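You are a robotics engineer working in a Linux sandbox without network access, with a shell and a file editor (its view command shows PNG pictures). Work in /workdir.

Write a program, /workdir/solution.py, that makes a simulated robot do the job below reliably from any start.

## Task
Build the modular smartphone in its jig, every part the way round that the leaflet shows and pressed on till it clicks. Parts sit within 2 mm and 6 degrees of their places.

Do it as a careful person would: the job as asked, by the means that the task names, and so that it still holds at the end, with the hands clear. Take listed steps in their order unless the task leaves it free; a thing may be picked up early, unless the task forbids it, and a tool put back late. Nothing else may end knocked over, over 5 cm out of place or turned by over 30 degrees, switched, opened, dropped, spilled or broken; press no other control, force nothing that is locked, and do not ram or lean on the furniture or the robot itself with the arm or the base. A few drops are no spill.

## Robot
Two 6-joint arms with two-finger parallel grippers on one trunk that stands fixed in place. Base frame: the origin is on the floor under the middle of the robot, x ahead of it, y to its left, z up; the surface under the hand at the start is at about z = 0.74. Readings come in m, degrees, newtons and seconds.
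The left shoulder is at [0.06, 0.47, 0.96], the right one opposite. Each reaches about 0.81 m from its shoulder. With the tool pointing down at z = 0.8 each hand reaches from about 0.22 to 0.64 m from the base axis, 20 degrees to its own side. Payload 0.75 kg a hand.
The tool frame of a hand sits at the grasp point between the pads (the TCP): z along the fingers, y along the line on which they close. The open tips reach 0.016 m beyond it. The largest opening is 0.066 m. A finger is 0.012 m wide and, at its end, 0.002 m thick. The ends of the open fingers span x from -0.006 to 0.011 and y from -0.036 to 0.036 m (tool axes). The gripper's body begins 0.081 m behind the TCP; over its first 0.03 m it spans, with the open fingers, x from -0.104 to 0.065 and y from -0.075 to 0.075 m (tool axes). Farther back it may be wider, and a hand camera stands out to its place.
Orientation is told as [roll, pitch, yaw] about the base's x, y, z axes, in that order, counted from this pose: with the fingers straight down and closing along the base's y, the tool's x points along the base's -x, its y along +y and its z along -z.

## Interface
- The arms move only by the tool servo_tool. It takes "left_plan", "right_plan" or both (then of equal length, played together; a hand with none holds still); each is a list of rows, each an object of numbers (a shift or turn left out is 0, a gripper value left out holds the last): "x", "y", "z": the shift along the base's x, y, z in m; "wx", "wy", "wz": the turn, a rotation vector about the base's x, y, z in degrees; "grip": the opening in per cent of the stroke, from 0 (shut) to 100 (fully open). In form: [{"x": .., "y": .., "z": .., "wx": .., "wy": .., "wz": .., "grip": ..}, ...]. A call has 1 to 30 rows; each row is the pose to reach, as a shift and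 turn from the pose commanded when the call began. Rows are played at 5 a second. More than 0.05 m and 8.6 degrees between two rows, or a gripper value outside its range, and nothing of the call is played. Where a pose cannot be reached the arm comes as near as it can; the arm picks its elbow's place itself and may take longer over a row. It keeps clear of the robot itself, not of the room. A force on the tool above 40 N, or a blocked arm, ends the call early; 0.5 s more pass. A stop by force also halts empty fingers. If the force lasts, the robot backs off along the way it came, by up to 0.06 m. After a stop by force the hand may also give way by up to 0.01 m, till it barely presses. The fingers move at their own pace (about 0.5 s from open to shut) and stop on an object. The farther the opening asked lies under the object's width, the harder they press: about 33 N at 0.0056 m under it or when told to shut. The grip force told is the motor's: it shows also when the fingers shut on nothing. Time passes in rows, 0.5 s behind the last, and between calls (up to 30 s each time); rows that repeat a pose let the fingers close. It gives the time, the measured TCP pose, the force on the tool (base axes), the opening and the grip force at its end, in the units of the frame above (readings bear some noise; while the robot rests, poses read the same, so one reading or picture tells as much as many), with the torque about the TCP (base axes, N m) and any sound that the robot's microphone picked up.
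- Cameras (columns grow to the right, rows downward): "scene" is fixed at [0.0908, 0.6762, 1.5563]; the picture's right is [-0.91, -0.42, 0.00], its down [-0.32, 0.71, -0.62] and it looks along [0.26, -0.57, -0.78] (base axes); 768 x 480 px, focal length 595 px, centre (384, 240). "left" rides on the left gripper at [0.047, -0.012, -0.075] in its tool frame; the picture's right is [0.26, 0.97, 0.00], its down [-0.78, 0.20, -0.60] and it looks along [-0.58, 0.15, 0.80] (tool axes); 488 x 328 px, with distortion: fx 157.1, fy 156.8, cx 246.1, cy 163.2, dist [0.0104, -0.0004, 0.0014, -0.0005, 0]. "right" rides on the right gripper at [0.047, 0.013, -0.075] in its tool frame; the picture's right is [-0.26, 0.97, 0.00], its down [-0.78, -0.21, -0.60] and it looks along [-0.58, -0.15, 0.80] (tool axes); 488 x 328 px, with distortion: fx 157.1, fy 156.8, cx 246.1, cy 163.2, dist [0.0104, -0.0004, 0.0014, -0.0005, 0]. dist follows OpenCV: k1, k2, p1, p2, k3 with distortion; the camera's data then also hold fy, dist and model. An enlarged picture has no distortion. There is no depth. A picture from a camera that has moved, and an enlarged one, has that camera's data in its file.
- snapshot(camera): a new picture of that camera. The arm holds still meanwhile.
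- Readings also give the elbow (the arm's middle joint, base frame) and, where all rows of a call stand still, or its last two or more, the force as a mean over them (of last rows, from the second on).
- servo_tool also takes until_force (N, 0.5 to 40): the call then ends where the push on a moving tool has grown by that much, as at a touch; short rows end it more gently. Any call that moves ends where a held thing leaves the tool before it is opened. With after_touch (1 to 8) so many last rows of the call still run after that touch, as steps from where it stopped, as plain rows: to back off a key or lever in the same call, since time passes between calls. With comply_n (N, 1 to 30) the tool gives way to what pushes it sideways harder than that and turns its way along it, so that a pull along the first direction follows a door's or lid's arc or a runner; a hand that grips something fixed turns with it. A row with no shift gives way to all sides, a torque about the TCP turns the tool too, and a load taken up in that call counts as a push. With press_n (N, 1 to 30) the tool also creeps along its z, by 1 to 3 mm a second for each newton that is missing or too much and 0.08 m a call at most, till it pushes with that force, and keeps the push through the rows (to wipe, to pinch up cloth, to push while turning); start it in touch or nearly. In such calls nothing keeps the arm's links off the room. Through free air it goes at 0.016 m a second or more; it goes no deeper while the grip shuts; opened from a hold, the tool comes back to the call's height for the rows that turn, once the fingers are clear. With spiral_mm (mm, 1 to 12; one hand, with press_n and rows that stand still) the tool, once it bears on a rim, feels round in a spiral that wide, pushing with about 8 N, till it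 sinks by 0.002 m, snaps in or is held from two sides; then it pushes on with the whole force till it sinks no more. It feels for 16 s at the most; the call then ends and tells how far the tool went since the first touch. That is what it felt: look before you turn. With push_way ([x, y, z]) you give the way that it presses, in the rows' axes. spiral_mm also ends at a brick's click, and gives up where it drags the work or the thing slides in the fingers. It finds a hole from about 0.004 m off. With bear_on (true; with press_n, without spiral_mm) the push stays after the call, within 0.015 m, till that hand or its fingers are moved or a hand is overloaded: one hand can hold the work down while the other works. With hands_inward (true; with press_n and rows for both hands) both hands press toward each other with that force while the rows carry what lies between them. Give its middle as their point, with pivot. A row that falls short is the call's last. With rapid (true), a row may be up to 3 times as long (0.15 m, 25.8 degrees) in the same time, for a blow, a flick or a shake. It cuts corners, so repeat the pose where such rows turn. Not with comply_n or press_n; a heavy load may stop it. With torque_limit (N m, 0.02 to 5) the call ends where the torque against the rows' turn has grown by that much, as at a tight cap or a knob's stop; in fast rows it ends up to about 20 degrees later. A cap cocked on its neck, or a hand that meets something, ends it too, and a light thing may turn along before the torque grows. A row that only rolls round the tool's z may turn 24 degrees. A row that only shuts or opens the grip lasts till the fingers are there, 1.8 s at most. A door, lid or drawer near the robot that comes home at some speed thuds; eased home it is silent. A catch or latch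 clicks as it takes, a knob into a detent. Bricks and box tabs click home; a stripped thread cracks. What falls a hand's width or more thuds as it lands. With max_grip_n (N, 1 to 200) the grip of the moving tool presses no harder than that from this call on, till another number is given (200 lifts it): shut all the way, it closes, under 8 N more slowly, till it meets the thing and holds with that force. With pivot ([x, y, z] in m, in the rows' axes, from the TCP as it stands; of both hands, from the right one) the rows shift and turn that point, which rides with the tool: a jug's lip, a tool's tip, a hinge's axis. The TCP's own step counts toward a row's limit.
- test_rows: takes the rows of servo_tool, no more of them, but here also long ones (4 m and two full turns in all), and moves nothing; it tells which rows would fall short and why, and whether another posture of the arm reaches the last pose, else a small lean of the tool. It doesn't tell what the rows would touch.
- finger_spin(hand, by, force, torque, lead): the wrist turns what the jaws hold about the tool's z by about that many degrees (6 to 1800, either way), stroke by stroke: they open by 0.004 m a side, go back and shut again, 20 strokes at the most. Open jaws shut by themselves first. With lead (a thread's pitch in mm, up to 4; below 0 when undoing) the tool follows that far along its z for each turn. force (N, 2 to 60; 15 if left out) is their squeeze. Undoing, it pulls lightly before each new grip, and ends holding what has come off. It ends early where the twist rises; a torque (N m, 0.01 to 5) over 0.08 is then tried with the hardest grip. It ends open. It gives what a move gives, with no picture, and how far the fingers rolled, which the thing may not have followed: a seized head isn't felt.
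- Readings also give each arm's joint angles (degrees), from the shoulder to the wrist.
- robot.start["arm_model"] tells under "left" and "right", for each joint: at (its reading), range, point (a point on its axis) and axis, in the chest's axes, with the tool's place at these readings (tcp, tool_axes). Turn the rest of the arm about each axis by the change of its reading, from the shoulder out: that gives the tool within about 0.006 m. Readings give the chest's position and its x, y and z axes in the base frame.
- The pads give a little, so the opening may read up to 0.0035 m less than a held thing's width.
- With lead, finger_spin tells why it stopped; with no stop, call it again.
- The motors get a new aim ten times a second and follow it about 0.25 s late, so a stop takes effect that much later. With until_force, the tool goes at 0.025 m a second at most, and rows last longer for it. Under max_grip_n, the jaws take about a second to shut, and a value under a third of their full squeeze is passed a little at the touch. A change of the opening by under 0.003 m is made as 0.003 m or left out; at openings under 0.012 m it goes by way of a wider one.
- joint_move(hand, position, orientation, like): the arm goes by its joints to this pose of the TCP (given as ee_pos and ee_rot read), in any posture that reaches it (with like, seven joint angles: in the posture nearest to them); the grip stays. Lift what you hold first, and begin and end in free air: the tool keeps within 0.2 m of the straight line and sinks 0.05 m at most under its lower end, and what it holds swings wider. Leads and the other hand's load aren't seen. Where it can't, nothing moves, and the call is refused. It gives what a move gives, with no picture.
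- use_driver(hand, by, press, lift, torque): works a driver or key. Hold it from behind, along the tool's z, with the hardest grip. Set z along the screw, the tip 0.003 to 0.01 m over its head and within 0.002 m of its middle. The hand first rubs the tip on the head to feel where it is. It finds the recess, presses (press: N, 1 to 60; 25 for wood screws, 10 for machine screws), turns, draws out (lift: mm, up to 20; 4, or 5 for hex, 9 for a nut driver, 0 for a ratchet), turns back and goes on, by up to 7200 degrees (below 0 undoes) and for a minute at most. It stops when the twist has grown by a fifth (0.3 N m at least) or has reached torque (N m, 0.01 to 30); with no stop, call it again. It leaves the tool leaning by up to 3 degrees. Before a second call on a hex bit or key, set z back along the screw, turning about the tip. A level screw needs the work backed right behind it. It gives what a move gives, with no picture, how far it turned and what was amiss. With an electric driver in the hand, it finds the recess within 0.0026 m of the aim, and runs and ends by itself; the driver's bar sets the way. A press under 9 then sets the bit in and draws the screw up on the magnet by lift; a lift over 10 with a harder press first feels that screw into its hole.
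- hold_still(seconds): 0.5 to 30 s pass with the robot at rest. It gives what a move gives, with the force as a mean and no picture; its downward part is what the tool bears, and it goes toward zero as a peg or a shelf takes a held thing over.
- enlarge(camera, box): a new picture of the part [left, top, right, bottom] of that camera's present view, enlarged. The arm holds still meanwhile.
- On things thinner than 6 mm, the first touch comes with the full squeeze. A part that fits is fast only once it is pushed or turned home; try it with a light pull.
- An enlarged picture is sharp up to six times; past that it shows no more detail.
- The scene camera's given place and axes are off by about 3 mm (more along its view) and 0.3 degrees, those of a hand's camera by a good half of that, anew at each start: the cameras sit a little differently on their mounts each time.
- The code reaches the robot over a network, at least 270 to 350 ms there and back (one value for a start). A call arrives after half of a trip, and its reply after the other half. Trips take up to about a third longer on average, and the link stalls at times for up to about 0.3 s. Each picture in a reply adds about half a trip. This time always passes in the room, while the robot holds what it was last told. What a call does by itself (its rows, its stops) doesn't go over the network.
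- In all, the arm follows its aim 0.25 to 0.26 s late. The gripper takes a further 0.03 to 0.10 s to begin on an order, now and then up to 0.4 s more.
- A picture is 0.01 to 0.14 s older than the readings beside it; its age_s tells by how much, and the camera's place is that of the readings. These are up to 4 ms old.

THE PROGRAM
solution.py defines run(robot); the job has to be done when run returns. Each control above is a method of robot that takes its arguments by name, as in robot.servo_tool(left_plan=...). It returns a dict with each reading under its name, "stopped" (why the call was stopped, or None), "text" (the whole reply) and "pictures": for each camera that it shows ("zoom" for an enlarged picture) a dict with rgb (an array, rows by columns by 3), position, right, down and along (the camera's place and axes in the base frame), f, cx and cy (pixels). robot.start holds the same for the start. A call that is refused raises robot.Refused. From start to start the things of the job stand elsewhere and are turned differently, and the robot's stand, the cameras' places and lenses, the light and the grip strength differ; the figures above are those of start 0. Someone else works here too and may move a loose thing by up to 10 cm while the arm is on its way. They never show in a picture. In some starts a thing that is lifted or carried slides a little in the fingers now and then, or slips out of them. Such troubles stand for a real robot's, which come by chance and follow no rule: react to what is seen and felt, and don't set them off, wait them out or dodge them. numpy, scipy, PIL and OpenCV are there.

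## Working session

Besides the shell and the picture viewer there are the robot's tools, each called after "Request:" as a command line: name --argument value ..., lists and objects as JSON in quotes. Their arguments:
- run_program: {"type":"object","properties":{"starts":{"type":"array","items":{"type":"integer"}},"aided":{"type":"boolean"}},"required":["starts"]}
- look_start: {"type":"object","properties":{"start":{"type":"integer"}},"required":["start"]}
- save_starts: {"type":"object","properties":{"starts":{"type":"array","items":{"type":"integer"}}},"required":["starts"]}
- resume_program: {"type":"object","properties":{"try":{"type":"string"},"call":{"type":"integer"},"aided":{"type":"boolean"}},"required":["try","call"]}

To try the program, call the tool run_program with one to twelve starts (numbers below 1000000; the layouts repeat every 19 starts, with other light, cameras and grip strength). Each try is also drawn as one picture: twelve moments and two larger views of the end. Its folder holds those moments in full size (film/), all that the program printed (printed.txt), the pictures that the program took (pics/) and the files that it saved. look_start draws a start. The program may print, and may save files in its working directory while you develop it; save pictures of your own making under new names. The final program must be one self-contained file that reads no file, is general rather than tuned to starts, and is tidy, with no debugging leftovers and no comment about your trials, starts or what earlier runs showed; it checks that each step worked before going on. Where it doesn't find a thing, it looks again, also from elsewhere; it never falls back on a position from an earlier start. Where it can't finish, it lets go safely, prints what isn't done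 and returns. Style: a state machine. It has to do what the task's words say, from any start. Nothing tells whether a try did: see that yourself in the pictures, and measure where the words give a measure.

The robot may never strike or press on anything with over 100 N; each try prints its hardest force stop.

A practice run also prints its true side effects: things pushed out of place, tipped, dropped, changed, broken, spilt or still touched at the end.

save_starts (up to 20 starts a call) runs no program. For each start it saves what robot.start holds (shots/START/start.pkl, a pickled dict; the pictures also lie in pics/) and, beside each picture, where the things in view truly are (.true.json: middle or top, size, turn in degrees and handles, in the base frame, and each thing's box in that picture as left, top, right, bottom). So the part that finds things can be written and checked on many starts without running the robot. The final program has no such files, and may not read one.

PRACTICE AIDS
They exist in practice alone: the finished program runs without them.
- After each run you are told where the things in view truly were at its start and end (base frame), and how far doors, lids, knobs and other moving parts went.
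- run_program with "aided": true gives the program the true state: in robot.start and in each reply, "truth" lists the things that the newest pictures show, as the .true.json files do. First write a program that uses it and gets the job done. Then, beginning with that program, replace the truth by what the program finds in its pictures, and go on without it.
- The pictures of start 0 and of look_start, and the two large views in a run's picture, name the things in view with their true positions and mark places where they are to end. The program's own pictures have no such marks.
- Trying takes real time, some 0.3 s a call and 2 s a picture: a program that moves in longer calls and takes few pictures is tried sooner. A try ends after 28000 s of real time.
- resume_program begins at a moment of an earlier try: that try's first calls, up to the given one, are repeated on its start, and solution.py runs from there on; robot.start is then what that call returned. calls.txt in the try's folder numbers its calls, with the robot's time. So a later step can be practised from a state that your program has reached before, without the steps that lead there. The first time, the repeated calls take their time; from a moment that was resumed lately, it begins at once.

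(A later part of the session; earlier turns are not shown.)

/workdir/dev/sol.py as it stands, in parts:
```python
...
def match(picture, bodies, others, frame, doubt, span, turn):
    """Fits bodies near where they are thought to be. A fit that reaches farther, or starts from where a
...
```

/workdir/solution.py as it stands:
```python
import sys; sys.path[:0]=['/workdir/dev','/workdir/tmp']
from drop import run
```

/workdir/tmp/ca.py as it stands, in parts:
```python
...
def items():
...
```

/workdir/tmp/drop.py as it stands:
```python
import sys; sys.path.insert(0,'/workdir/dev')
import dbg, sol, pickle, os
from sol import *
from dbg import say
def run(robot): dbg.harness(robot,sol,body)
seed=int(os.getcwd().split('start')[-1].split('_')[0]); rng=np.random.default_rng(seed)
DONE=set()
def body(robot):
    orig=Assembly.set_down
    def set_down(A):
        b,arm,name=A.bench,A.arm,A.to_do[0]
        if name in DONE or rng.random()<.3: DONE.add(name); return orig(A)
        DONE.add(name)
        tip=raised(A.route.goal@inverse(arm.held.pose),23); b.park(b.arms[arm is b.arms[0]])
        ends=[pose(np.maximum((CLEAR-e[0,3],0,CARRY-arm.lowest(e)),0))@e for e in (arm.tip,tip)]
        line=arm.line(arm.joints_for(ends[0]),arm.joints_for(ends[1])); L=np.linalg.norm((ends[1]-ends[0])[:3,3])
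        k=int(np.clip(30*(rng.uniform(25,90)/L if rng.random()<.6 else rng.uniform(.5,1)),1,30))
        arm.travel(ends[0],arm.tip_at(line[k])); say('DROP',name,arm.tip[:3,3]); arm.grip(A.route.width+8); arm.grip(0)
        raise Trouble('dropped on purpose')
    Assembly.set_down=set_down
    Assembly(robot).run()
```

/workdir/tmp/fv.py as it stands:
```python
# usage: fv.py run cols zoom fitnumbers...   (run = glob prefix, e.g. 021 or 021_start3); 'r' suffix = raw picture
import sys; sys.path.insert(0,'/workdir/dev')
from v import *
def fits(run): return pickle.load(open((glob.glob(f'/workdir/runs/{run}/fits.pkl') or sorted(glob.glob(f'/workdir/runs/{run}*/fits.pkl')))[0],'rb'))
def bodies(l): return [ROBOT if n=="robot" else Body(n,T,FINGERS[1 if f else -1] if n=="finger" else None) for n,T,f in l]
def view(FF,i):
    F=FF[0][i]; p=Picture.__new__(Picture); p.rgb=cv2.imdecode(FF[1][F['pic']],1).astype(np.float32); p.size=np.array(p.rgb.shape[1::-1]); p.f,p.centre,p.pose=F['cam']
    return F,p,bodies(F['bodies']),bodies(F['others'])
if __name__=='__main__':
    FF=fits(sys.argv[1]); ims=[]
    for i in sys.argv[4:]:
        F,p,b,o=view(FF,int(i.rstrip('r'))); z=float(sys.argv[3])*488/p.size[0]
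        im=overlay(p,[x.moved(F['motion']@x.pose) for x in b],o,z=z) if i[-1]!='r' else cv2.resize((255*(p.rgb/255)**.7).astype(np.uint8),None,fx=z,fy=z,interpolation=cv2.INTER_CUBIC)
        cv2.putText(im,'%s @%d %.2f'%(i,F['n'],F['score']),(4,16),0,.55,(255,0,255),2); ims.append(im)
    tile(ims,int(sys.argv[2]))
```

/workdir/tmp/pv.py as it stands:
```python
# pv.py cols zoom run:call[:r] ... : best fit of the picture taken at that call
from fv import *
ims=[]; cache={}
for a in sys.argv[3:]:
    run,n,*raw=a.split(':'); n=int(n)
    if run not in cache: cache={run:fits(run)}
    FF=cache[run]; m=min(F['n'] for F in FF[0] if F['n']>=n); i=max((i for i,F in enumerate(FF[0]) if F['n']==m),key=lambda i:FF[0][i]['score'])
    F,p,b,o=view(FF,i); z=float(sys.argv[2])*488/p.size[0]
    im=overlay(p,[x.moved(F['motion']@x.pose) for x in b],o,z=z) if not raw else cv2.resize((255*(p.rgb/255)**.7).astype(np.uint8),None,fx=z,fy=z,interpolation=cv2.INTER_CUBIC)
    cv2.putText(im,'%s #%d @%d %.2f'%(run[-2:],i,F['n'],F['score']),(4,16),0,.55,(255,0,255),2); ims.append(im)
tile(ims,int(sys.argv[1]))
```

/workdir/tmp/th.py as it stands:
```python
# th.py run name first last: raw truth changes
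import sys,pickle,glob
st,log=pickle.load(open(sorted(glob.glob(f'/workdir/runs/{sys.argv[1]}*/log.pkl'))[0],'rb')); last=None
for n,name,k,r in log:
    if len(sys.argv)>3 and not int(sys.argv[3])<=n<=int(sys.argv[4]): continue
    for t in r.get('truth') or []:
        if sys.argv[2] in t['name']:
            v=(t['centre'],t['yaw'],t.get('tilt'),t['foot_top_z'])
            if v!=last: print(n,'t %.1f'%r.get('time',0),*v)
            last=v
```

Request:
run_program --starts '[51,53,45,44,25,37,33,54]' --aided true

```text
start 51: the program ran to its end; ended at 2134 s after 942 calls; force stops 0; side effects: none; picture: runs/044_start51/film.png
truly, at the start (base frame, m): slim black battery middle [0.277, -0.368, 0.743], turned 93.0 degrees; green logic board middle [0.475, 0.271, 0.754], turned -83.0 degrees; blue socket board middle [0.341, 0.25, 0.755], turned -83.0 degrees; large silver camera middle [0.357, -0.127, 0.755], turned -87.0 degrees; gold camera middle [0.403, 0.323, 0.755], turned -83.0 degrees; small red camera middle [0.359, -0.187, 0.755], turned -87.0 degrees; grey earpiece middle [0.405, 0.263, 0.754], turned -83.0 degrees; black speaker box middle [0.442, -0.239, 0.755], turned -87.0 degrees; white card reader middle [0.396, 0.382, 0.754], turned -83.0 degrees; purple headphone module middle [0.367, -0.247, 0.755], turned -87.0 degrees; copper vibration module middle [0.473, 0.331, 0.754], turned -83.0 degrees; chip shield middle [0.466, 0.391, 0.754], turned -83.0 degrees; amber flex strip middle [0.296, -0.19, 0.755], turned -87.0 degrees; orange back shell middle [0.267, 0.033, 0.751], turned -103.0 degrees; black lens bezel middle [0.33, 0.349, 0.754], turned -83.0 degrees; smartphone frame middle [0.423, 0.04, 0.757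], turned -90.0 degrees
truly, at the end (base frame, m): green logic board middle [0.413, 0.085, 0.76], turned -90.0 degrees; blue socket board middle [0.423, -0.023, 0.761], turned -90.0 degrees; large silver camera middle [0.445, 0.102, 0.762], turned -90.0 degrees; gold camera middle [0.445, 0.082, 0.761], turned 179.0 degrees; small red camera middle [0.4, 0.106, 0.761], turned -91.0 degrees; grey earpiece middle [0.422, 0.106, 0.761], turned -90.0 degrees; black speaker box middle [0.406, -0.002, 0.761], turned -91.0 degrees; white card reader middle [0.443, -0.002, 0.76], turned -90.0 degrees; purple headphone module middle [0.447, -0.023, 0.761], turned -90.0 degrees; copper vibration module middle [0.399, -0.023, 0.76], turned -90.0 degrees; chip shield middle [0.406, 0.085, 0.763], turned -90.0 degrees; amber flex strip middle [0.427, 0.03, 0.764], turned -90.0 degrees; orange back shell middle [0.423, 0.04, 0.769], turned -90.0 degrees; black lens bezel middle [0.445, 0.092, 0.771], turned -89.0 degrees; module board middle [0.374, -0.186, 0.746], turned -87.0 degrees; smartphone frame middle [0.423, 0.04, 0.757], turned -90.0 degrees
battery: dropped on purpose
battery: clicked into its seat
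logic board: clicked into its seat
silver camera: dropped on purpose
silver camera: clicked into its seat
gold camera: dropped on purpose
gold camera: clicked into its seat
earpiece: dropped on purpose
earpiece: clicked into its seat
red camera: dropped on purpose
red camera: clicked into its seat
chip shield: clicked into its seat
vibration module: dropped on purpose
vibration module: clicked into its seat
headphone module: dropped on purpose
headphone module: clicked into its seat
socket board: clicked into its seat
card reader: clicked into its seat
speaker: dropped on purpose
speaker: clicked into its seat
flex strip: dropped on purpose
flex strip: clicked into its seat
back shell: dropped on purpose
back shell: clicked into its seat
lens bezel: dropped on purpose
lens bezel: stopped in row 5 (left hand): the held thing left the tool; the commanded pose is now the measured one
lens bezel: clicked into its seat
The phone is built.

start 53: the program ran to its end; ended at 2640 s after 1132 calls; force stops 0; side effects: none; picture: runs/044_start53/film.png
truly, at the start (base frame, m): slim black battery middle [0.409, -0.234, 0.745], turned 116.0 degrees; green logic board middle [0.382, 0.306, 0.754], turned -88.0 degrees; blue socket board middle [0.247, 0.296, 0.755], turned -88.0 degrees; large silver camera middle [0.332, -0.049, 0.755], turned -83.0 degrees; gold camera middle [0.314, 0.363, 0.755], turned -88.0 degrees; small red camera middle [0.339, -0.109, 0.755], turned -83.0 degrees; grey earpiece middle [0.312, 0.303, 0.754], turned -88.0 degrees; black speaker box middle [0.425, -0.154, 0.755], turned -83.0 degrees; white card reader middle [0.312, 0.423, 0.754], turned -88.0 degrees; purple headphone module middle [0.351, -0.168,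 0.755], turned -83.0 degrees; copper vibration module middle [0.384, 0.366, 0.754], turned -88.0 degrees; chip shield middle [0.382, 0.426, 0.754], turned -88.0 degrees; amber flex strip middle [0.276, -0.116, 0.755], turned -83.0 degrees; orange back shell middle [0.235, 0.11, 0.751], turned -110.0 degrees; black lens bezel middle [0.243, 0.395, 0.754], turned -88.0 degrees; smartphone frame middle [0.373, 0.14, 0.757], turned -90.0 degrees
truly, at the end (base frame, m): slim black battery middle [0.373, 0.14, 0.761], turned -90.0 degrees; green logic board middle [0.363, 0.185, 0.76], turned -90.0 degrees; blue socket board middle [0.373, 0.077, 0.761], turned -90.0 degrees; large silver camera middle [0.395, 0.202, 0.762], turned -91.0 degrees; gold camera middle [0.395, 0.182, 0.761], turned 2.0 degrees; small red camera middle [0.35, 0.206, 0.761], turned -90.0 degrees; grey earpiece middle [0.372, 0.206, 0.761], turned 92.0 degrees; black speaker box middle [0.356, 0.098, 0.761], turned -90.0 degrees; white card reader middle [0.394, 0.098, 0.76], turned -91.0 degrees; purple headphone module middle [0.397, 0.077, 0.761], turned -90.0 degrees; copper vibration module middle [0.349, 0.077, 0.76], turned -90.0 degrees; chip shield middle [0.356, 0.185, 0.763], turned -90.0 degrees; orange back shell middle [0.373, 0.14, 0.769], turned -90.0 degrees; black lens bezel middle [0.395, 0.192, 0.771], turned -90.0 degrees; smartphone frame middle [0.373, 0.14, 0.757], turned -90.0 degrees; module board middle [0.354, -0.107, 0.746], turned -83.0 degrees
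battery: stopped in row 12 (left hand): the held thing left the tool; the commanded pose is now the measured one
battery: clicked into its seat
logic board: dropped on purpose
logic board: clicked into its seat
silver camera: clicked into its seat
gold camera: dropped on purpose
gold camera: clicked into its seat
earpiece: dropped on purpose
earpiece: the fingers didn't close on the part
earpiece: clicked into its seat
red camera: dropped on purpose
red camera: clicked into its seat
chip shield: the jig isn't seen
chip shield: the jig isn't seen
chip shield: the jig isn't seen
chip shield: the jig isn't seen
chip shield: clicked into its seat
vibration module: dropped on purpose
vibration module: clicked into its seat
headphone module: clicked into its seat
socket board: dropped on purpose
socket board: clicked into its seat
card reader: clicked into its seat
speaker: dropped on purpose
speaker: clicked into its seat
flex strip: dropped on purpose
flex strip: clicked into its seat
back shell: dropped on purpose
back shell: clicked into its seat
lens bezel: dropped on purpose
lens bezel: clicked into its seat
The phone is built.

start 45: the program ran to its end; ended at 2091 s after 920 calls; force stops 0; side effects: none; picture: runs/044_start45/film.png
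truly, at the start (base frame, m): slim black battery middle [0.541, -0.216, 0.753], turned 72.0 degrees; green logic board middle [0.445, 0.206, 0.754], turned -87.0 degrees; blue socket board middle [0.311, 0.195, 0.755], turned -87.0 degrees; large silver camera middle [0.448, -0.141, 0.755], turned -113.0 degrees; gold camera middle [0.377, 0.263, 0.755], turned -87.0 degrees; small red camera middle [0.424, -0.197, 0.755], turned -113.0 degrees; grey earpiece middle [0.375, 0.203, 0.754], turned -87.0 degrees; black speaker box middle [0.477, -0.278, 0.755], turned -113.0 degrees; white card reader middle [0.374, 0.323, 0.754], turned -87.0 degrees; purple headphone module middle [0.406, -0.254, 0.755], turned -113.0 degrees; copper vibration module middle [0.447, 0.267, 0.754], turned -87.0 degrees; chip shield middle [0.444, 0.327, 0.754], turned -87.0 degrees; amber flex strip middle [0.366, -0.172, 0.755], turned -113.0 degrees; orange back shell middle [0.36, 0.062, 0.751], turned -94.0 degrees; black lens bezel middle [0.306, 0.294, 0.754], turned -87.0 degrees; module board middle [0.438, -0.202, 0.746], turned -113.0 degrees
truly, at the end (base frame, m): green logic board middle [0.463, 0.085, 0.76], turned -90.0 degrees; blue socket board middle [0.473, -0.023, 0.761], turned -89.0 degrees; gold camera middle [0.495, 0.082, 0.761], turned 179.0 degrees; small red camera middle [0.45, 0.106, 0.761], turned -91.0 degrees; grey earpiece middle [0.472, 0.106, 0.761], turned -89.0 degrees; black speaker box middle [0.456, -0.002, 0.761], turned -90.0 degrees; white card reader middle [0.493, -0.002, 0.76], turned -90.0 degrees; purple headphone module middle [0.497, -0.023, 0.761], turned -90.0 degrees; amber flex strip middle [0.477, 0.03, 0.764], turned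 -90.0 degrees; orange back shell middle [0.473, 0.04, 0.769], turned -90.0 degrees; black lens bezel middle [0.495, 0.092, 0.771], turned -90.0 degrees; smartphone frame middle [0.473, 0.04, 0.757], turned -90.0 degrees; module board middle [0.377, 0.263, 0.746], turned -87.0 degrees; module board middle [0.438, -0.202, 0.746], turned -113.0 degrees
battery: the fingers didn't close on the part
battery: dropped on purpose
battery: clicked into its seat
logic board: dropped on purpose
logic board: clicked into its seat
silver camera: dropped on purpose
silver camera: clicked into its seat
gold camera: dropped on purpose
gold camera: clicked into its seat
earpiece: dropped on purpose
earpiece: clicked into its seat
red camera: dropped on purpose
red camera: clicked into its seat
chip shield: dropped on purpose
chip shield: clicked into its seat
vibration module: clicked into its seat
headphone module: dropped on purpose
headphone module: clicked into its seat
socket board: dropped on purpose
socket board: clicked into its seat
card reader: clicked into its seat
speaker: clicked into its seat
flex strip: dropped on purpose
flex strip: clicked into its seat
back shell: dropped on purpose
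back shell: clicked into its seat
lens bezel: dropped on purpose
lens bezel: clicked into its seat
The phone is built.

start 44: the program ran to its end; ended at 1994 s after 880 calls; force stops 0; side effects: none; picture: runs/044_start44/film.png
truly, at the start (base frame, m): slim black battery middle [0.505, -0.199, 0.752], turned 11.0 degrees; green logic board middle [0.399, 0.233, 0.754], turned -100.0 degrees; blue socket board middle [0.265, 0.252, 0.755], turned -100.0 degrees; large silver camera middle [0.39, -0.145, 0.755], turned -95.0 degrees; gold camera middle [0.345, 0.303, 0.755], turned -100.0 degrees; small red camera middle [0.385, -0.205, 0.755], turned -95.0 degrees; grey earpiece middle [0.33, 0.245, 0.754], turned -100.0 degrees; black speaker box middle [0.46, -0.266, 0.755], turned -95.0 degrees; white card reader middle [0.355, 0.363, 0.754], turned -100.0 degrees; purple headphone module middle [0.385, -0.265, 0.755], turned -95.0 degrees; copper vibration module middle [0.414, 0.291, 0.754], turned -100.0 degrees; chip shield middle [0.424, 0.351, 0.754], turned -100.0 degrees; amber flex strip middle [0.323, -0.2, 0.755], turned -95.0 degrees; orange back shell middle [0.321, 0.024, 0.751], turned -82.0 degrees; black lens bezel middle [0.282, 0.35, 0.754], turned -100.0 degrees; smartphone frame middle [0.423, 0.04, 0.757], turned -90.0 degrees
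truly, at the end (base frame, m): slim black battery middle [0.423, 0.04, 0.761], turned -90.0 degrees; green logic board middle [0.413, 0.085, 0.76], turned -90.0 degrees; blue socket board middle [0.423, -0.023, 0.761], turned -91.0 degrees; large silver camera middle [0.445, 0.102, 0.762], turned -91.0 degrees; gold camera middle [0.445, 0.082, 0.761], turned -90.0 degrees; small red camera middle [0.4, 0.106, 0.761], turned -90.0 degrees; grey earpiece middle [0.422, 0.106, 0.761], turned 91.0 degrees; black speaker box middle [0.406, -0.002, 0.761], turned -90.0 degrees; white card reader middle [0.444, -0.002, 0.76], turned -90.0 degrees; purple headphone module middle [0.447, -0.023, 0.761], turned -90.0 degrees; copper vibration module middle [0.399, -0.023, 0.76], turned -89.0 degrees; chip shield middle [0.406, 0.085, 0.763], turned 90.0 degrees; amber flex strip middle [0.427, 0.03, 0.764], turned -90.0 degrees; orange back shell middle [0.423, 0.04, 0.769], turned -90.0 degrees; black lens bezel middle [0.445, 0.092, 0.771], turned -90.0 degrees; smartphone frame middle [0.423, 0.04, 0.757], turned -90.0 degrees
battery: clicked into its seat
logic board: clicked into its seat
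silver camera: dropped on purpose
silver camera: clicked into its seat
gold camera: dropped on purpose
gold camera: clicked into its seat
earpiece: dropped on purpose
earpiece: clicked into its seat
red camera: dropped on purpose
red camera: clicked into its seat
chip shield: dropped on purpose
chip shield: clicked into its seat
vibration module: dropped on purpose
vibration module: clicked into its seat
headphone module: clicked into its seat
socket board: dropped on purpose
socket board: clicked into its seat
card reader: clicked into its seat
speaker: dropped on purpose
speaker: clicked into its seat
flex strip: dropped on purpose
flex strip: clicked into its seat
back shell: clicked into its seat
lens bezel: dropped on purpose
lens bezel: clicked into its seat
The phone is built.

start 25: the program ran to its end; ended at 2230 s after 985 calls; force stops 0; side effects: none; picture: runs/044_start25/film.png
truly, at the start (base frame, m): slim black battery middle [0.505, -0.198, 0.752], turned 11.0 degrees; green logic board middle [0.398, 0.233, 0.754], turned -100.0 degrees; blue socket board middle [0.265, 0.252, 0.755], turned -100.0 degrees; large silver camera middle [0.39, -0.145, 0.755], turned -95.0 degrees; gold camera middle [0.345, 0.303, 0.755], turned -100.0 degrees; small red camera middle [0.385, -0.205, 0.755], turned -95.0 degrees; grey earpiece middle [0.329, 0.245, 0.754], turned -100.0 degrees; black speaker box middle [0.46, -0.266, 0.755], turned -95.0 degrees; white card reader middle [0.355, 0.363, 0.754], turned -100.0 degrees; purple headphone module middle [0.385, -0.265, 0.755], turned -95.0 degrees; copper vibration module middle [0.414, 0.292, 0.754], turned -100.0 degrees; chip shield middle [0.424, 0.351, 0.754], turned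 -100.0 degrees; amber flex strip middle [0.323, -0.2, 0.755], turned -95.0 degrees; orange back shell middle [0.321, 0.024, 0.751], turned -82.0 degrees; black lens bezel middle [0.282, 0.35, 0.754], turned -100.0 degrees; smartphone frame middle [0.423, 0.04, 0.757], turned -90.0 degrees
truly, at the end (base frame, m): slim black battery middle [0.423, 0.04, 0.761], turned -90.0 degrees; green logic board middle [0.413, 0.085, 0.76], turned -90.0 degrees; blue socket board middle [0.423, -0.023, 0.761], turned -90.0 degrees; large silver camera middle [0.445, 0.102, 0.762], turned -90.0 degrees; gold camera middle [0.445, 0.082, 0.761], turned -91.0 degrees; small red camera middle [0.4, 0.106, 0.761], turned -90.0 degrees; grey earpiece middle [0.422, 0.106, 0.761], turned -90.0 degrees; black speaker box middle [0.406, -0.002, 0.761], turned -90.0 degrees; white card reader middle [0.444, -0.002, 0.76], turned -90.0 degrees; purple headphone module middle [0.447, -0.023, 0.761], turned -90.0 degrees; copper vibration module middle [0.399, -0.023, 0.76], turned -1.0 degrees; chip shield middle [0.406, 0.085, 0.763], turned -90.0 degrees; amber flex strip middle [0.427, 0.03, 0.764], turned -90.0 degrees; orange back shell middle [0.423, 0.04, 0.769], turned -90.0 degrees; black lens bezel middle [0.445, 0.092, 0.771], turned -90.0 degrees; smartphone frame middle [0.423, 0.04, 0.757], turned -90.0 degrees
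battery: clicked into its seat
logic board: clicked into its seat
silver camera: clicked into its seat
gold camera: dropped on purpose
gold camera: clicked into its seat
earpiece: dropped on purpose
earpiece: clicked into its seat
red camera: clicked into its seat
chip shield: dropped on purpose
chip shield: clicked into its seat
vibration module: dropped on purpose
vibration module: clicked into its seat
headphone module: dropped on purpose
headphone module: clicked into its seat
socket board: dropped on purpose
socket board: clicked into its seat
card reader: dropped on purpose
card reader: clicked into its seat
speaker: dropped on purpose
speaker: clicked into its seat
flex strip: clicked into its seat
back shell: dropped on purpose
back shell: clicked into its seat
lens bezel: dropped on purpose
lens bezel: clicked into its seat
The phone is built.

start 37: the program ran to its end; ended at 1995 s after 902 calls; force stops 1, the hardest at 40 N; side effects: none; picture: runs/044_start37/film.png
truly, at the start (base frame, m): slim black battery middle [0.551, -0.051, 0.743], turned -120.0 degrees; green logic board middle [0.381, 0.415, 0.754], turned -89.0 degrees; blue socket board middle [0.246, 0.407, 0.755], turned -89.0 degrees; large silver camera middle [0.313, 0.058, 0.755], turned -85.0 degrees; gold camera middle [0.314, 0.473, 0.755], turned -89.0 degrees; small red camera middle [0.318, -0.002, 0.755], turned -85.0 degrees; grey earpiece middle [0.311, 0.413, 0.754], turned -89.0 degrees; black speaker box middle [0.402, -0.05, 0.755], turned -85.0 degrees; white card reader middle [0.313, 0.533, 0.754], turned -89.0 degrees; purple headphone module middle [0.328, -0.061, 0.755], turned -85.0 degrees; copper vibration module middle [0.384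, 0.475, 0.754], turned -89.0 degrees; chip shield middle [0.383, 0.535, 0.754], turned -89.0 degrees; amber flex strip middle [0.255, -0.007, 0.755], turned -85.0 degrees; orange back shell middle [0.224, 0.236, 0.751], turned 76.0 degrees; black lens bezel middle [0.243, 0.506, 0.754], turned -89.0 degrees; module board middle [0.333, -0.001, 0.746], turned -85.0 degrees
truly, at the end (base frame, m): slim black battery middle [0.373, 0.24, 0.761], turned -90.0 degrees; green logic board middle [0.363, 0.285, 0.76], turned -90.0 degrees; blue socket board middle [0.373, 0.177, 0.761], turned -90.0 degrees; gold camera middle [0.395, 0.282, 0.761], turned -90.0 degrees; grey earpiece middle [0.372, 0.307, 0.761], turned -89.0 degrees; black speaker box middle [0.356, 0.198, 0.761], turned -90.0 degrees; white card reader middle [0.394, 0.198, 0.76], turned -90.0 degrees; copper vibration module middle [0.349, 0.177, 0.76], turned -90.0 degrees; chip shield middle [0.356, 0.285, 0.763], turned -90.0 degrees; orange back shell middle [0.373, 0.24, 0.769], turned -90.0 degrees; black lens bezel middle [0.395, 0.292, 0.771], turned -90.0 degrees; module board middle [0.333, -0.001, 0.746], turned -85.0 degrees; smartphone frame middle [0.373, 0.24, 0.757], turned -90.0 degrees; large yellow plug middle [0.268, -0.421, 0.744], turned 0.0 degrees; small red plug middle [0.318, -0.42, 0.744], turned 0.0 degrees; small blue plug middle [0.218, -0.42, 0.744], turned 0.0 degrees
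battery: dropped on purpose
battery: clicked into its seat
logic board: dropped on purpose
logic board: clicked into its seat
silver camera: dropped on purpose
silver camera: clicked into its seat
gold camera: clicked into its seat
earpiece: dropped on purpose
earpiece: clicked into its seat
red camera: clicked into its seat
chip shield: dropped on purpose
chip shield: clicked into its seat
vibration module: dropped on purpose
vibration module: clicked into its seat
headphone module: dropped on purpose
headphone module: clicked into its seat
socket board: dropped on purpose
socket board: clicked into its seat
card reader: dropped on purpose
card reader: the hand doesn't come to its place
card reader: the hand doesn't come to its place
card reader: stopped in row 1 (left hand): the force on the tool passed its limit at 40 N (the readings are from after the stop); the commanded pose is now the measured one
card reader: clicked into its seat
speaker: clicked into its seat
flex strip: dropped on purpose
flex strip: clicked into its seat
back shell: the part isn't seen in the fingers
back shell: clicked into its seat
lens bezel: clicked into its seat
The phone is built.

start 33: the program ran to its end; ended at 1997 s after 932 calls; force stops 0; side effects: none; picture: runs/044_start33/film.png
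truly, at the start (base frame, m): slim black battery middle [0.5, -0.155, 0.753], turned 58.0 degrees; green logic board middle [0.517, 0.243, 0.754], turned -102.0 degrees; blue socket board middle [0.384, 0.266, 0.755], turned -102.0 degrees; large silver camera middle [0.384, -0.125, 0.755], turned -83.0 degrees; gold camera middle [0.466, 0.314, 0.755], turned -102.0 degrees; small red camera middle [0.391, -0.185, 0.755], turned -83.0 degrees; grey earpiece middle [0.449, 0.257, 0.754], turned -102.0 degrees; black speaker box middle [0.477, -0.23, 0.755], turned -83.0 degrees; white card reader middle [0.478, 0.373, 0.754], turned -102.0 degrees; purple headphone module middle [0.403, -0.244, 0.755], turned -83.0 degrees; copper vibration module middle [0.534, 0.3, 0.754], turned -102.0 degrees; chip shield middle [0.547, 0.359, 0.754], turned -102.0 degrees; amber flex strip middle [0.328, -0.192, 0.755], turned -83.0 degrees; orange back shell middle [0.346, 0.061, 0.751], turned -99.0 degrees; black lens bezel middle [0.404, 0.363, 0.754], turned -102.0 degrees; smartphone frame middle [0.473, 0.09, 0.757], turned -90.0 degrees
truly, at the end (base frame, m): slim black battery middle [0.473, 0.09, 0.761], turned -90.0 degrees; green logic board middle [0.463, 0.135, 0.76], turned -90.0 degrees; blue socket board middle [0.473, 0.027, 0.761], turned -90.0 degrees; large silver camera middle [0.495, 0.152, 0.762], turned -89.0 degrees; grey earpiece middle [0.472, 0.156, 0.761], turned -90.0 degrees; black speaker box middle [0.456, 0.048, 0.761], turned -90.0 degrees; orange back shell middle [0.473, 0.09, 0.769], turned -90.0 degrees; black lens bezel middle [0.495, 0.142, 0.771], turned -91.0 degrees; module board middle [0.406, -0.183, 0.746], turned -83.0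 degrees; smartphone frame middle [0.473, 0.09, 0.757], turned -90.0 degrees; module board middle [0.466, 0.314, 0.746], turned -102.0 degrees
battery: dropped on purpose
battery: clicked into its seat
logic board: clicked into its seat
silver camera: dropped on purpose
silver camera: clicked into its seat
gold camera: dropped on purpose
gold camera: clicked into its seat
earpiece: clicked into its seat
red camera: clicked into its seat
chip shield: clicked into its seat
vibration module: dropped on purpose
vibration module: clicked into its seat
headphone module: dropped on purpose
headphone module: clicked into its seat
socket board: dropped on purpose
socket board: clicked into its seat
card reader: dropped on purpose
card reader: clicked into its seat
speaker: dropped on purpose
speaker: clicked into its seat
flex strip: clicked into its seat
back shell: dropped on purpose
looking for the back shell: the jig isn't seen
back shell: clicked into its seat
lens bezel: clicked into its seat
The phone is built.

start 54: the program ran to its end; ended at 6886 s after 2319 calls; force stops 0; side effects: none; picture: runs/044_start54/film.png
truly, at the start (base frame, m): slim black battery middle [0.581, -0.128, 0.746], turned -115.0 degrees; green logic board middle [0.525, 0.426, 0.754], turned -77.0 degrees; blue socket board middle [0.395, 0.392, 0.755], turned -77.0 degrees; large silver camera middle [0.425, 0.038, 0.755], turned -80.0 degrees; gold camera middle [0.449, 0.47, 0.755], turned -77.0 degrees; small red camera middle [0.436, -0.021, 0.755], turned -80.0 degrees; grey earpiece middle [0.457, 0.411, 0.754], turned -77.0 degrees; black speaker box middle [0.524, -0.061, 0.755], turned -80.0 degrees; white card reader middle [0.435, 0.529, 0.754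], turned -77.0 degrees; purple headphone module middle [0.451, -0.079, 0.755], turned -80.0 degrees; copper vibration module middle [0.517, 0.486, 0.754], turned -77.0 degrees; chip shield middle [0.503, 0.545, 0.754], turned -77.0 degrees; amber flex strip middle [0.374, -0.032, 0.755], turned -80.0 degrees; orange back shell middle [0.311, 0.228, 0.751], turned -103.0 degrees; black lens bezel middle [0.373, 0.489, 0.754], turned -77.0 degrees; smartphone frame middle [0.473, 0.24, 0.757], turned -90.0 degrees
truly, at the end (base frame, m): slim black battery middle [0.473, 0.24, 0.761], turned -90.0 degrees; green logic board middle [0.463, 0.285, 0.76], turned -90.0 degrees; blue socket board middle [0.395, 0.392, 0.755], turned -77.0 degrees; large silver camera middle [0.495, 0.302, 0.762], turned -91.0 degrees; gold camera middle [0.495, 0.282, 0.761], turned -180.0 degrees; small red camera middle [0.45, 0.306, 0.761], turned -89.0 degrees; grey earpiece middle [0.472, 0.306, 0.761], turned 92.0 degrees; black speaker box middle [0.524, -0.061, 0.755], turned -80.0 degrees; white card reader middle [0.435, 0.53, 0.754], turned -77.0 degrees; purple headphone module middle [0.378, -0.041, 0.748], turned -51.0 degrees; copper vibration module middle [0.449, 0.177, 0.76], turned -91.0 degrees; chip shield middle [0.456, 0.285, 0.763], turned -90.0 degrees; amber flex strip middle [0.374, -0.032, 0.755], turned -80.0 degrees; orange back shell middle [0.311, 0.228, 0.751], turned -103.0 degrees; black lens bezel middle [0.372, 0.489, 0.754], turned -77.0 degrees; module board middle [0.451, -0.018, 0.746], turned -80.0 degrees
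battery: clicked into its seat
logic board: dropped on purpose
logic board: clicked into its seat
silver camera: clicked into its seat
gold camera: dropped on purpose
gold camera: clicked into its seat
earpiece: dropped on purpose
earpiece: clicked into its seat
red camera: dropped on purpose
red camera: clicked into its seat
chip shield: dropped on purpose
chip shield: clicked into its seat
vibration module: dropped on purpose
vibration module: the fingers didn't close on the part
vibration module: clicked into its seat
headphone module: dropped on purpose
headphone module: the part isn't found
headphone module: the part isn't found
headphone module: the part isn't found
headphone module: the part isn't found
headphone module: the part isn't found
headphone module: the part isn't found
headphone module: the part isn't found
headphone module: the part isn't found
headphone module: the part isn't found
headphone module: the part isn't found
headphone module: the part isn't found
Not done: headphone module, socket board, card reader, speaker, flex strip, back shell, lens bezel
```

```bash
cd /workdir; cp tmp/solution_run035.py solution.py; grep -n -B7 "TROUBLE the jig" runs/044_start53/log.txt | cut -c1-190; echo; grep -n -B9 "TROUBLE" runs/044_start37/log.txt | grep -v "flex\|DROP" | cut -c1-200 | tail -48
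```

```text
1828-      fit#1439 @581 chip shield 0.84 [-0.4  -0.01 -0.25 -0.01  0.15 -0.16]
1829-      fit#1440 @581 chip shield 0.84 [-0.4  -0.01 -0.25 -0.02  0.15 -0.16]
1830-== set_down ['chip shield'] @581 t=1484
1831-    L travel @582 (1) [-0.5   1.37 -0.18  0.45  0.21 -0.1 ] Fz -0.3 open 16.8 r 407
1832-      fit#1441 @583 jig 0.44 [-0.68  0.67  1.2  -0.15  0.02  0.19]
1833-      fit#1442 @583 jig 0.47 [-0.59  0.67  1.19 -0.16  0.02  0.22]
1834-      fit#1443 @583 jig 0.44 [-0.65  0.67  1.19 -0.15  0.02  0.19]
1835:   TROUBLE the jig isn't seen
--
1907-      fit#1498 @602 chip shield 0.80 [ 0.03  0.21  0.08  0.05  0.97 -0.06]
1908-      fit#1499 @602 chip shield 0.95 [ 0.53  0.09 -0.63  0.04 -0.12 -0.01]
1909-== set_down ['chip shield'] @602 t=1530
1910-    L travel @603 (1) [-2.55  2.11 -1.5   0.23  0.29  0.08] Fz -1.5 open 16.8 r 407
1911-      fit#1500 @604 jig 0.43 [-1.04  1.44  1.1  -0.16  0.02  0.25]
1912-      fit#1501 @604 jig 0.42 [-1.02  1.45  1.12 -0.16  0.02  0.25]
1913-      fit#1502 @604 jig 0.43 [-1.04  1.47  1.1  -0.18  0.02  0.24]
1914:   TROUBLE the jig isn't seen
--
1986-      fit#1557 @624 chip shield 0.96 [-0.23  0.08 -0.8   0.02 -0.4   0.28]
1987-      fit#1558 @624 chip shield 0.96 [-0.24  0.08 -0.78  0.04 -0.42  0.3 ]
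1988-== set_down ['chip shield'] @624 t=1579
1989-    L travel @625 (1) [-2.02  1.87 -2.68  0.26  0.19  0.15] Fz -0.2 open 16.8 r 407
1990-      fit#1559 @626 jig 0.44 [-1.06  1.57  1.12 -0.18  0.03  0.25]
1991-      fit#1560 @626 jig 0.44 [-0.94  1.57  1.13 -0.18  0.02  0.21]
1992-      fit#1561 @626 jig 0.44 [-1.06  1.6   1.1  -0.2   0.03  0.25]
1993:   TROUBLE the jig isn't seen
--
2065-      fit#1616 @645 chip shield 0.94 [-0.08  0.06 -0.73  0.06 -0.47 -0.52]
2066-      fit#1617 @645 chip shield 0.94 [-0.08  0.06 -0.73  0.06 -0.47 -0.52]
2067-== set_down ['chip shield'] @645 t=1626
2068-    L travel @646 (1) [-0.04  3.43 -2.34  0.29  0.16  0.06] Fz -0.8 open 16.8 r 406
2069-      fit#1618 @647 jig 0.44 [-0.73  1.83  1.2  -0.16  0.01  0.3 ]
2070-      fit#1619 @647 jig 0.46 [ 1.76  1.78  0.61  0.05 -0.03  0.08]
2071-      fit#1620 @647 jig 0.44 [-0.73  1.86  1.2  -0.19  0.02  0.29]
2072:   TROUBLE the jig isn't seen

1538-      fit#1099 @572 card reader 0.27 [-0.03 -0.04  0.11 -0.5  -0.08 -0.1 ]
1539-      fit#1100 @572 card reader 0.69 [ 1.67 -1.17  0.02 -0.11 -0.   -0.28]
1540-      fit#1101 @572 card reader 0.59 [ 3.93 -0.81  0.08 -0.1  -0.01 -0.46]
1541-      fit#1102 @572 card reader 0.27 [-0.03 -0.04  0.11 -0.5  -0.08 -0.1 ]
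1542-      fit#1103 @572 card reader 0.69 [ 1.67 -1.17  0.02 -0.11 -0.   -0.28]
1543-      fit#1104 @572 card reader 0.59 [ 3.93 -0.81  0.08 -0.1  -0.01 -0.46]
1544-      fit#1105 @572 card reader 0.90 [ 0.48  2.19 -2.34  7.12 -2.02 -0.61]
1545-      fit#1106 @572 card reader 0.94 [ 0.28  2.6  -2.16  9.85 -0.57 -0.84]
1546-    L settle @573 (1) [ 3.54 -1.46 12.29 -0.34  0.42 -0.8 ] Fz 34.1 open 35.0 r 296
1547:   TROUBLE the hand doesn't come to its place
--
1677-      fit#1207 @609 card reader 0.28 [-0.44 -0.7   0.1  -0.62 -0.05 -0.03]
1678-      fit#1208 @609 card reader 0.56 [-0.25 -1.31 -0.33  0.89  0.07 -0.22]
1679-      fit#1209 @609 card reader 0.56 [ 4.92 -0.97 -0.24  0.97  0.07  0.38]
1680-      fit#1210 @609 card reader 0.28 [-0.44 -0.7   0.1  -0.62 -0.05 -0.03]
1681-      fit#1211 @609 card reader 0.56 [-0.25 -1.31 -0.33  0.89  0.07 -0.22]
1682-      fit#1212 @609 card reader 0.56 [ 4.92 -0.97 -0.24  0.97  0.07  0.38]
1683-      fit#1213 @609 card reader 0.83 [ 0.31  1.02 -2.83  1.67 -0.11  0.8 ]
1684-      fit#1214 @609 card reader 0.88 [ 0.65  1.53 -3.07  6.34 -0.99 -0.67]
1685-    L settle @610 (1) [ 2.95  0.42  7.75 -0.38  0.17 -0.28] Fz 24.7 open 34.6 r 283
1686:   TROUBLE the hand doesn't come to its place
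--
1738-      fit#1246 @638 card reader 0.68 [ 1.45 -1.52 -0.31  1.    0.12 -0.22]
1739-      fit#1247 @638 card reader 0.01 [-0.08  0.02 -0.    0.   -0.    0.02]
1740-      fit#1248 @638 card reader 0.68 [ 1.44 -1.52 -0.31  1.    0.13 -0.22]
1741-      fit#1249 @638 card reader 0.68 [ 1.45 -1.52 -0.31  1.    0.12 -0.22]
1742-      fit#1250 @638 card reader 0.82 [ 1.25  1.27 -2.27  8.8  -1.65 -0.64]
1743-      fit#1251 @638 card reader 0.82 [ 0.53  0.51 -0.94  6.53  0.24 -0.1 ]
1744-    L settle @639 (1) [ 1.24 -0.43  0.14 -0.22 -0.29  0.15] Fz 0.0 open 19.4 r 280
1745-   !! 640 stopped in row 1 (left hand): the force on the tool passed its limit at 40 N (the readings are from after the stop); the commanded pose is now the measured one ['stopped in row 1 (left 
1746-    L grip @640 (1) [337.49 501.11 758.86] Fz 1.8 open 4.6 r 279
1747:   TROUBLE stopped in row 1 (left hand): the force on the tool passed its limit at 40 N (the readings are from after the stop); the commanded pose is now the measured one
--
2128-      fit#1508 @814 back shell 0.26 [ 1.14 -0.15  0.22  0.04  0.07  0.26]
2129-      fit#1509 @814 back shell 0.34 [ 2.44  0.1  -0.22 -0.   -0.11  0.51]
2130-      fit#1510 @814 back shell 0.41 [ 2.42 -1.24 -0.27 -0.09 -0.39  0.34]
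2131-    L settle @816 (2) [ 0.84 -0.29  1.23 -0.13 -0.44 -0.22] Fz -0.5 open 32.7 r 398
2132-      fit#1511 @817 jig 0.94 [ 0.75 -1.31  0.3  -0.06  0.04  0.15]
2133-      fit#1512 @817 jig 0.94 [ 0.75 -1.31  0.3  -0.06  0.04  0.15]
2134-      fit#1513 @818 back shell 0.31 [-0.93  0.06 -0.03 -0.02  0.09  0.5 ]
2135-      fit#1514 @818 back shell 0.42 [ 2.56  0.16 -0.2  -0.04  0.61 -0.33]
2136-      fit#1515 @818 back shell 0.28 [ 1.88 -1.18 -0.25 -0.09 -0.08  1.34]
2137:   TROUBLE the part isn't seen in the fingers
```

```bash
cd /workdir/tmp; python pv.py 4 0.9 044_start53:583 044_start53:583:r 044_start37:818 044_start37:818:r 044_start37:572 044_start37:572:r 044_start37:638 044_start37:638:r; cd ..; python tmp/th.py 044_start37 "card reader" 560 645 | head; grep -n "^== \|route\|    [LR] " runs/044_start37/log.txt | awk -F'@' '$2+0>=566 && $2+0<=660 || /route/' | grep -A3 -B1 "card reader" | cut -c1-180 | head -60
```

```text
560 t 0.0 [0.343, 0.514, 0.754] -136.0 90 [0.745, 0.763]
587 t 1261.3 [0.343, 0.517, 0.755] -76.0 109 [0.745, 0.764]
588 t 1264.2 [0.343, 0.518, 0.77] -77.0 109 [0.76, 0.779]
590 t 1268.0 [0.331, 0.499, 0.776] -174.0 90 [0.767, 0.786]
591 t 0.0 [0.331, 0.499, 0.776] -175.0 90 [0.767, 0.786]
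593 t 1272.2 [0.33, 0.5, 0.759] -108.0 90 [0.75, 0.768]
594 t 0.0 [0.33, 0.5, 0.759] -119.0 90 [0.75, 0.768]
595 t 0.0 [0.33, 0.5, 0.759] -121.0 90 [0.75, 0.768]
596 t 1276.2 [0.332, 0.501, 0.754] -175.0 90 [0.745, 0.763]
597 t 1277.4 [0.332, 0.501, 0.754] 175.0 90 [0.745, 0.763]
1361:   route left tilt 0 width 20.0 + 15 cost 0.4 seat  from [318.38 532.81 752.  ] yaw -89 tilt 0
1525:== plan ['card reader'] @567 t=1184
1526:   route left tilt 40 width 20.0 + 15 cost 14.7 turn [294.32 -20.5  746.74] lean 15 hand 35 from [348.78 515.97 753.15] yaw 129 tilt 90
1527:== pick ['card reader'] @567 t=1184
1528:    L travel @568 (1) [-1.39  0.72  1.32 -0.12  0.37  0.25] Fz 0.2 open 35.0 r 291
1537:    L settle @571 (1) [ 1.07 -1.35  1.18  0.1  -0.02  0.03] Fz -0.6 open 35.0 r 293
1546:    L settle @573 (1) [ 3.54 -1.46 12.29 -0.34  0.42 -0.8 ] Fz 34.1 open 35.0 r 296
1548:== recover ['card reader'] @573 t=1210
1549:== find ['card reader'] @574 t=1216
1550:    L travel @575 (1) [ 0.4  -0.71 -1.42 -0.06 -0.31 -0.34] Fz -1.7 open 65.7 r 292
1595:== plan ['card reader'] @577 t=1222
1596:   route left tilt 0 width 4.070000000000004 + 15 cost 17.4 rest [324.13 501.84 753.24] lean 90 hand 0 from [348.82 516.05 753.21] yaw 109 tilt 90
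1597:== pick ['card reader'] @577 t=1222
1598:    L travel @578 (1) [-1.5   0.97 -0.56 -0.04  0.24  0.48] Fz -0.6 open 19.4 r 291
1607:== plan ['card reader'] @580 t=1238
1608:   route left tilt 9 width 4.070000000000004 + 15 cost 17.8 rest [336.13 501.84 753.24] lean 90 hand 4 from [345.5  516.09 759.39] yaw 140 tilt 98
1609:== pick ['card reader'] @580 t=1238
1610:    L travel @581 (1) [ 0.99  0.25  0.7   0.11 -0.07 -0.07] Fz -0.3 open 19.4 r 291
1619:    L settle @584 (1) [-0.29 -0.01  0.01  0.01 -0.08  0.01] Fz -0.8 open 19.4 r 291
1628:    L settle @586 (1) [-0.22 -0.25 -0.01 -0.14  0.13  0.07] Fz -0.3 open 19.4 r 292
1629:    L grip @587 (1) [348.82 515.68 756.8 ] Fz 0.0 open 3.4 r 292
1632:== set_down ['card reader'] @589 t=1264
1633:    L travel @590 (1) [ 0.48 -0.95 -0.2   0.01 -0.2  -0.11] Fz -0.1 open 3.4 r 279
1638:    L settle @593 (1) [-0.82 -0.64 -0.89 -0.37  0.69 -0.11] Fz -0.8 open 3.4 r 278
1643:    L land @596 (1) [ 1.6   0.58 -0.14  0.19 -0.31 -0.2 ] Fz 9.9 open 3.4 r 280
1644:    L ease_off @597 (1) [338.82 500.43 756.09] Fz 1.1 open 3.4 r 280
1649:== release ['card reader'] @599 t=1277
1650:    L grip @600 (1) [338.06 501.7  756.56] Fz -1.4 open 8.7 r 280
1651:== inspect ['card reader'] @601 t=1283
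1652:    L travel @602 (1) [ 0.49  0.07  0.79 -0.04 -0.11 -0.22] Fz -0.6 open 34.6 r 282
1664:== plan ['card reader'] @604 t=1285
1665:   route left tilt 42 width 20.0 + 15 cost 16.3 turn [360.57 -10.32 747.09] lean 15 hand 39 from [335.62 502.68 757.67] yaw 136 tilt 95
1666:== pick ['card reader'] @604 t=1285
1667:    L travel @605 (1) [-1.1   1.4   0.58  0.17 -0.23  0.05] Fz -0.6 open 34.6 r 277
1676:    L settle @608 (1) [ 0.29  0.32  0.83 -0.04  0.29  0.06] Fz 0.2 open 34.6 r 279
1685:    L settle @610 (1) [ 2.95  0.42  7.75 -0.38  0.17 -0.28] Fz 24.7 open 34.6 r 283
1687:== recover ['card reader'] @610 t=1310
1688:== survey ['card reader'] @611 t=1315
1689:    R travel @612 (1) [-0.49 -0.26 -3.45 -0.53  0.49 -0.07] Fz 0.4 open 0.0 r 422
1690:    L travel @613 (1) [ 3.3  -1.23 -3.13  0.67 -0.06 -0.13] Fz 0.2 open 34.6 r 424
1699:    R travel @617 (1) [ 0.4   0.49  2.58  0.35 -0.25  0.18] Fz 0.3 open 0.0 r 242
--
1710:    R travel @626 (1) [ 1.24  0.45 -1.33  0.03 -0.03 -0.05] Fz -0.1 open 66.1 r 722
1713:== plan ['card reader'] @627 t=1367
1714:   route left tilt 17 width 4.070000000000004 + 15 cost 18.5 rest [318.13 501.6  753.24] lean 90 hand 4 from [337.   504.61 755.6 ] yaw 128 tilt 106
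1715:== pick ['card reader'] @627 t=1367
1716:    R travel @629 (2) [-0.15  0.74  2.35  0.13  0.07  0.07] Fz -0.7 open 66.1 r 242
1717:    L travel @630 (1) [-2.42 -1.64 -0.49 -0.02  0.4   0.09] Fz -0.1 open 19.4 r 277
1723:== plan ['card reader'] @632 t=1391
1724:   route left tilt 1 width 4.070000000000004 + 15 cost 17.5 rest [318.13 501.6  753.24] lean 90 hand 0 from [338.43 502.83 753.33] yaw 95 tilt 91
1725:== pick ['card reader'] @632 t=1391
1726:    L travel @633 (1) [ 2.86 -0.04  0.36 -0.12 -0.53 -0.28] Fz -0.8 open 19.4 r 283
1735:    L settle @637 (2) [ 0.86  0.33 -0.2  -0.07 -0.27  0.45] Fz -2.0 open 19.4 r 278
1744:    L settle @639 (1) [ 1.24 -0.43  0.14 -0.22 -0.29  0.15] Fz 0.0 open 19.4 r 280
1746:    L grip @640 (1) [337.49 501.11 758.86] Fz 1.8 open 4.6 r 279
1748:== recover ['card reader'] @640 t=1416
1749:== find ['card reader'] @641 t=1420
1750:    L travel @642 (1) [-0.54 -1.27 -0.62 -0.1   0.13 -0.03] Fz -0.5 open 65.7 r 278
1803:== plan ['card reader'] @644 t=1422
1804:   route left tilt 40 width 20.0 + 15 cost 15.9 turn [294.32 -20.73 746.74] lean 15 hand 35 from [337.67 507.94 753.29] yaw -101 tilt 90
```

View /workdir/tmp/a.png

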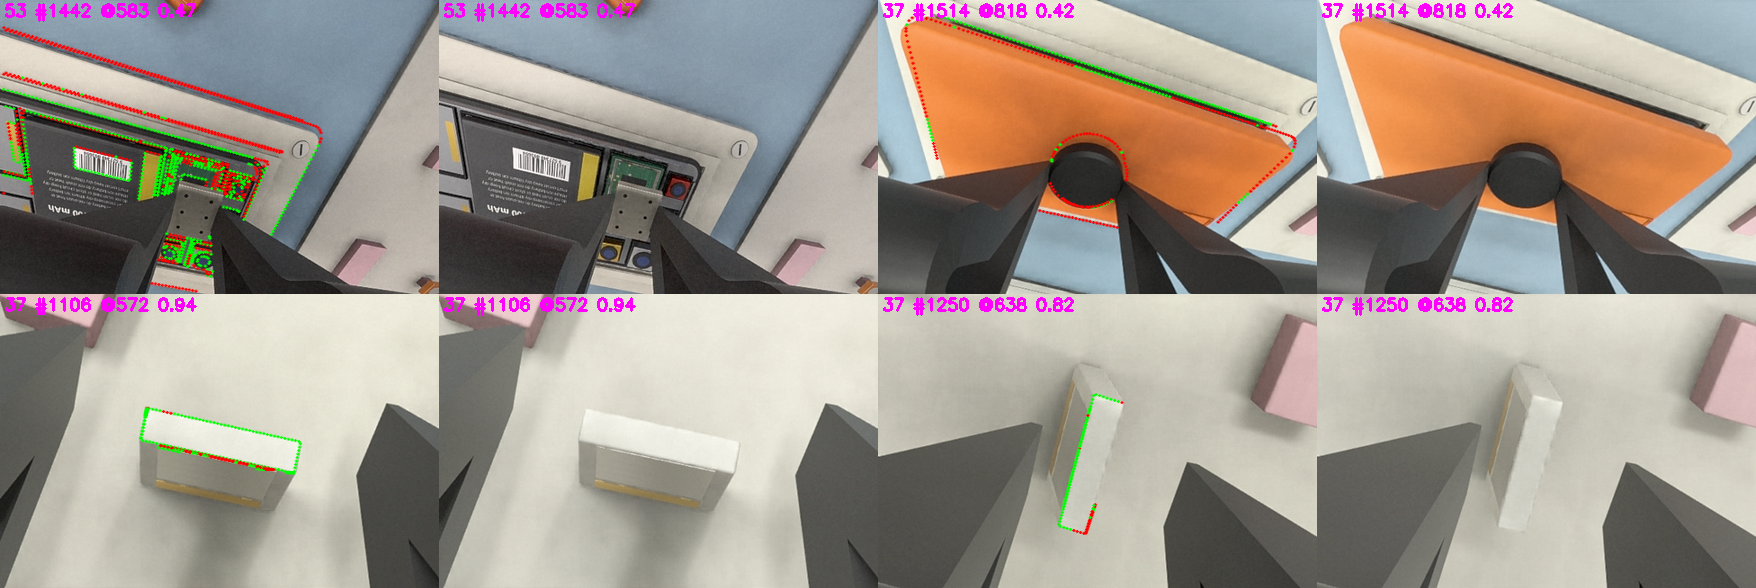

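```bash
cd /workdir; cat > tmp/mk6.py <<'E'
import glob,re,collections,numpy as np
S=collections.defaultdict(list); low=[]
for f in sorted(glob.glob('/workdir/runs/0[34]*/log.txt')):
    run=f.split('/')[-2]
    if run[:3]<'036' and run[:3]!='032': continue
    G=collections.defaultdict(list); st=None
    for l in open(f):
        if l.startswith('== '): st=l.split()[1]
        m=re.match(r'\s+fit#\d+ @(\d+) (jig|left board|right board) ([\d.]+) \[(.*)\]',l)
        if m and st!='survey': G[int(m[1]),m[2],st].append((float(m[3]),np.array(m[4].split(),float)))
    for (n,name,st),v in G.items():
        if len(v)>3: continue
        s,d=max(v,key=lambda x:x[0]); S[name=='jig'].append(s)
        if s<.5: low.append('%s_%s@%d %s %s %.2f d%.0f'%(run[:3],run.split('start')[1],n,name[:1],st[:4],s,np.linalg.norm(d[:3])))
for k,v in S.items(): print('jig' if k else 'board',len(v),np.histogram(v,np.r_[0,.2,.3,.35,.4,.45,.5,.55,.6,.7,1.01])[0])
print('; '.join(low[:70]))
E
python tmp/mk6.py
```

```text
board 2746 [   0    0    0    0    3    4    4    7   51 2677]
jig 4763 [   2    1    1    0    3    7    7    7   91 4644]
036_4@556 r pick 0.49 d2; 036_4@847 r pick 0.40 d3; 036_4@928 j find 0.41 d0; 037_22@906 j find 0.20 d1; 037_31@884 r pick 0.47 d4; 037_41@34 r find 0.46 d6; 037_41@597 r pick 0.42 d1; 037_53@1055 j find 0.17 d0; 038_48@723 j find 0.45 d1; 038_49@817 r find 0.48 d1; 038_49@861 r pick 0.42 d2; 038_56@705 j find 0.30 d0; 041_39@825 j find 0.48 d0; 044_33@851 j find 0.18 d1; 044_37@813 j set_ 0.48 d1; 044_53@583 j set_ 0.47 d1; 044_53@604 j set_ 0.43 d2; 044_53@626 j set_ 0.44 d2; 044_53@647 j set_ 0.46 d3; 044_53@671 j set_ 0.49 d3; 044_53@675 j set_ 0.48 d1
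```

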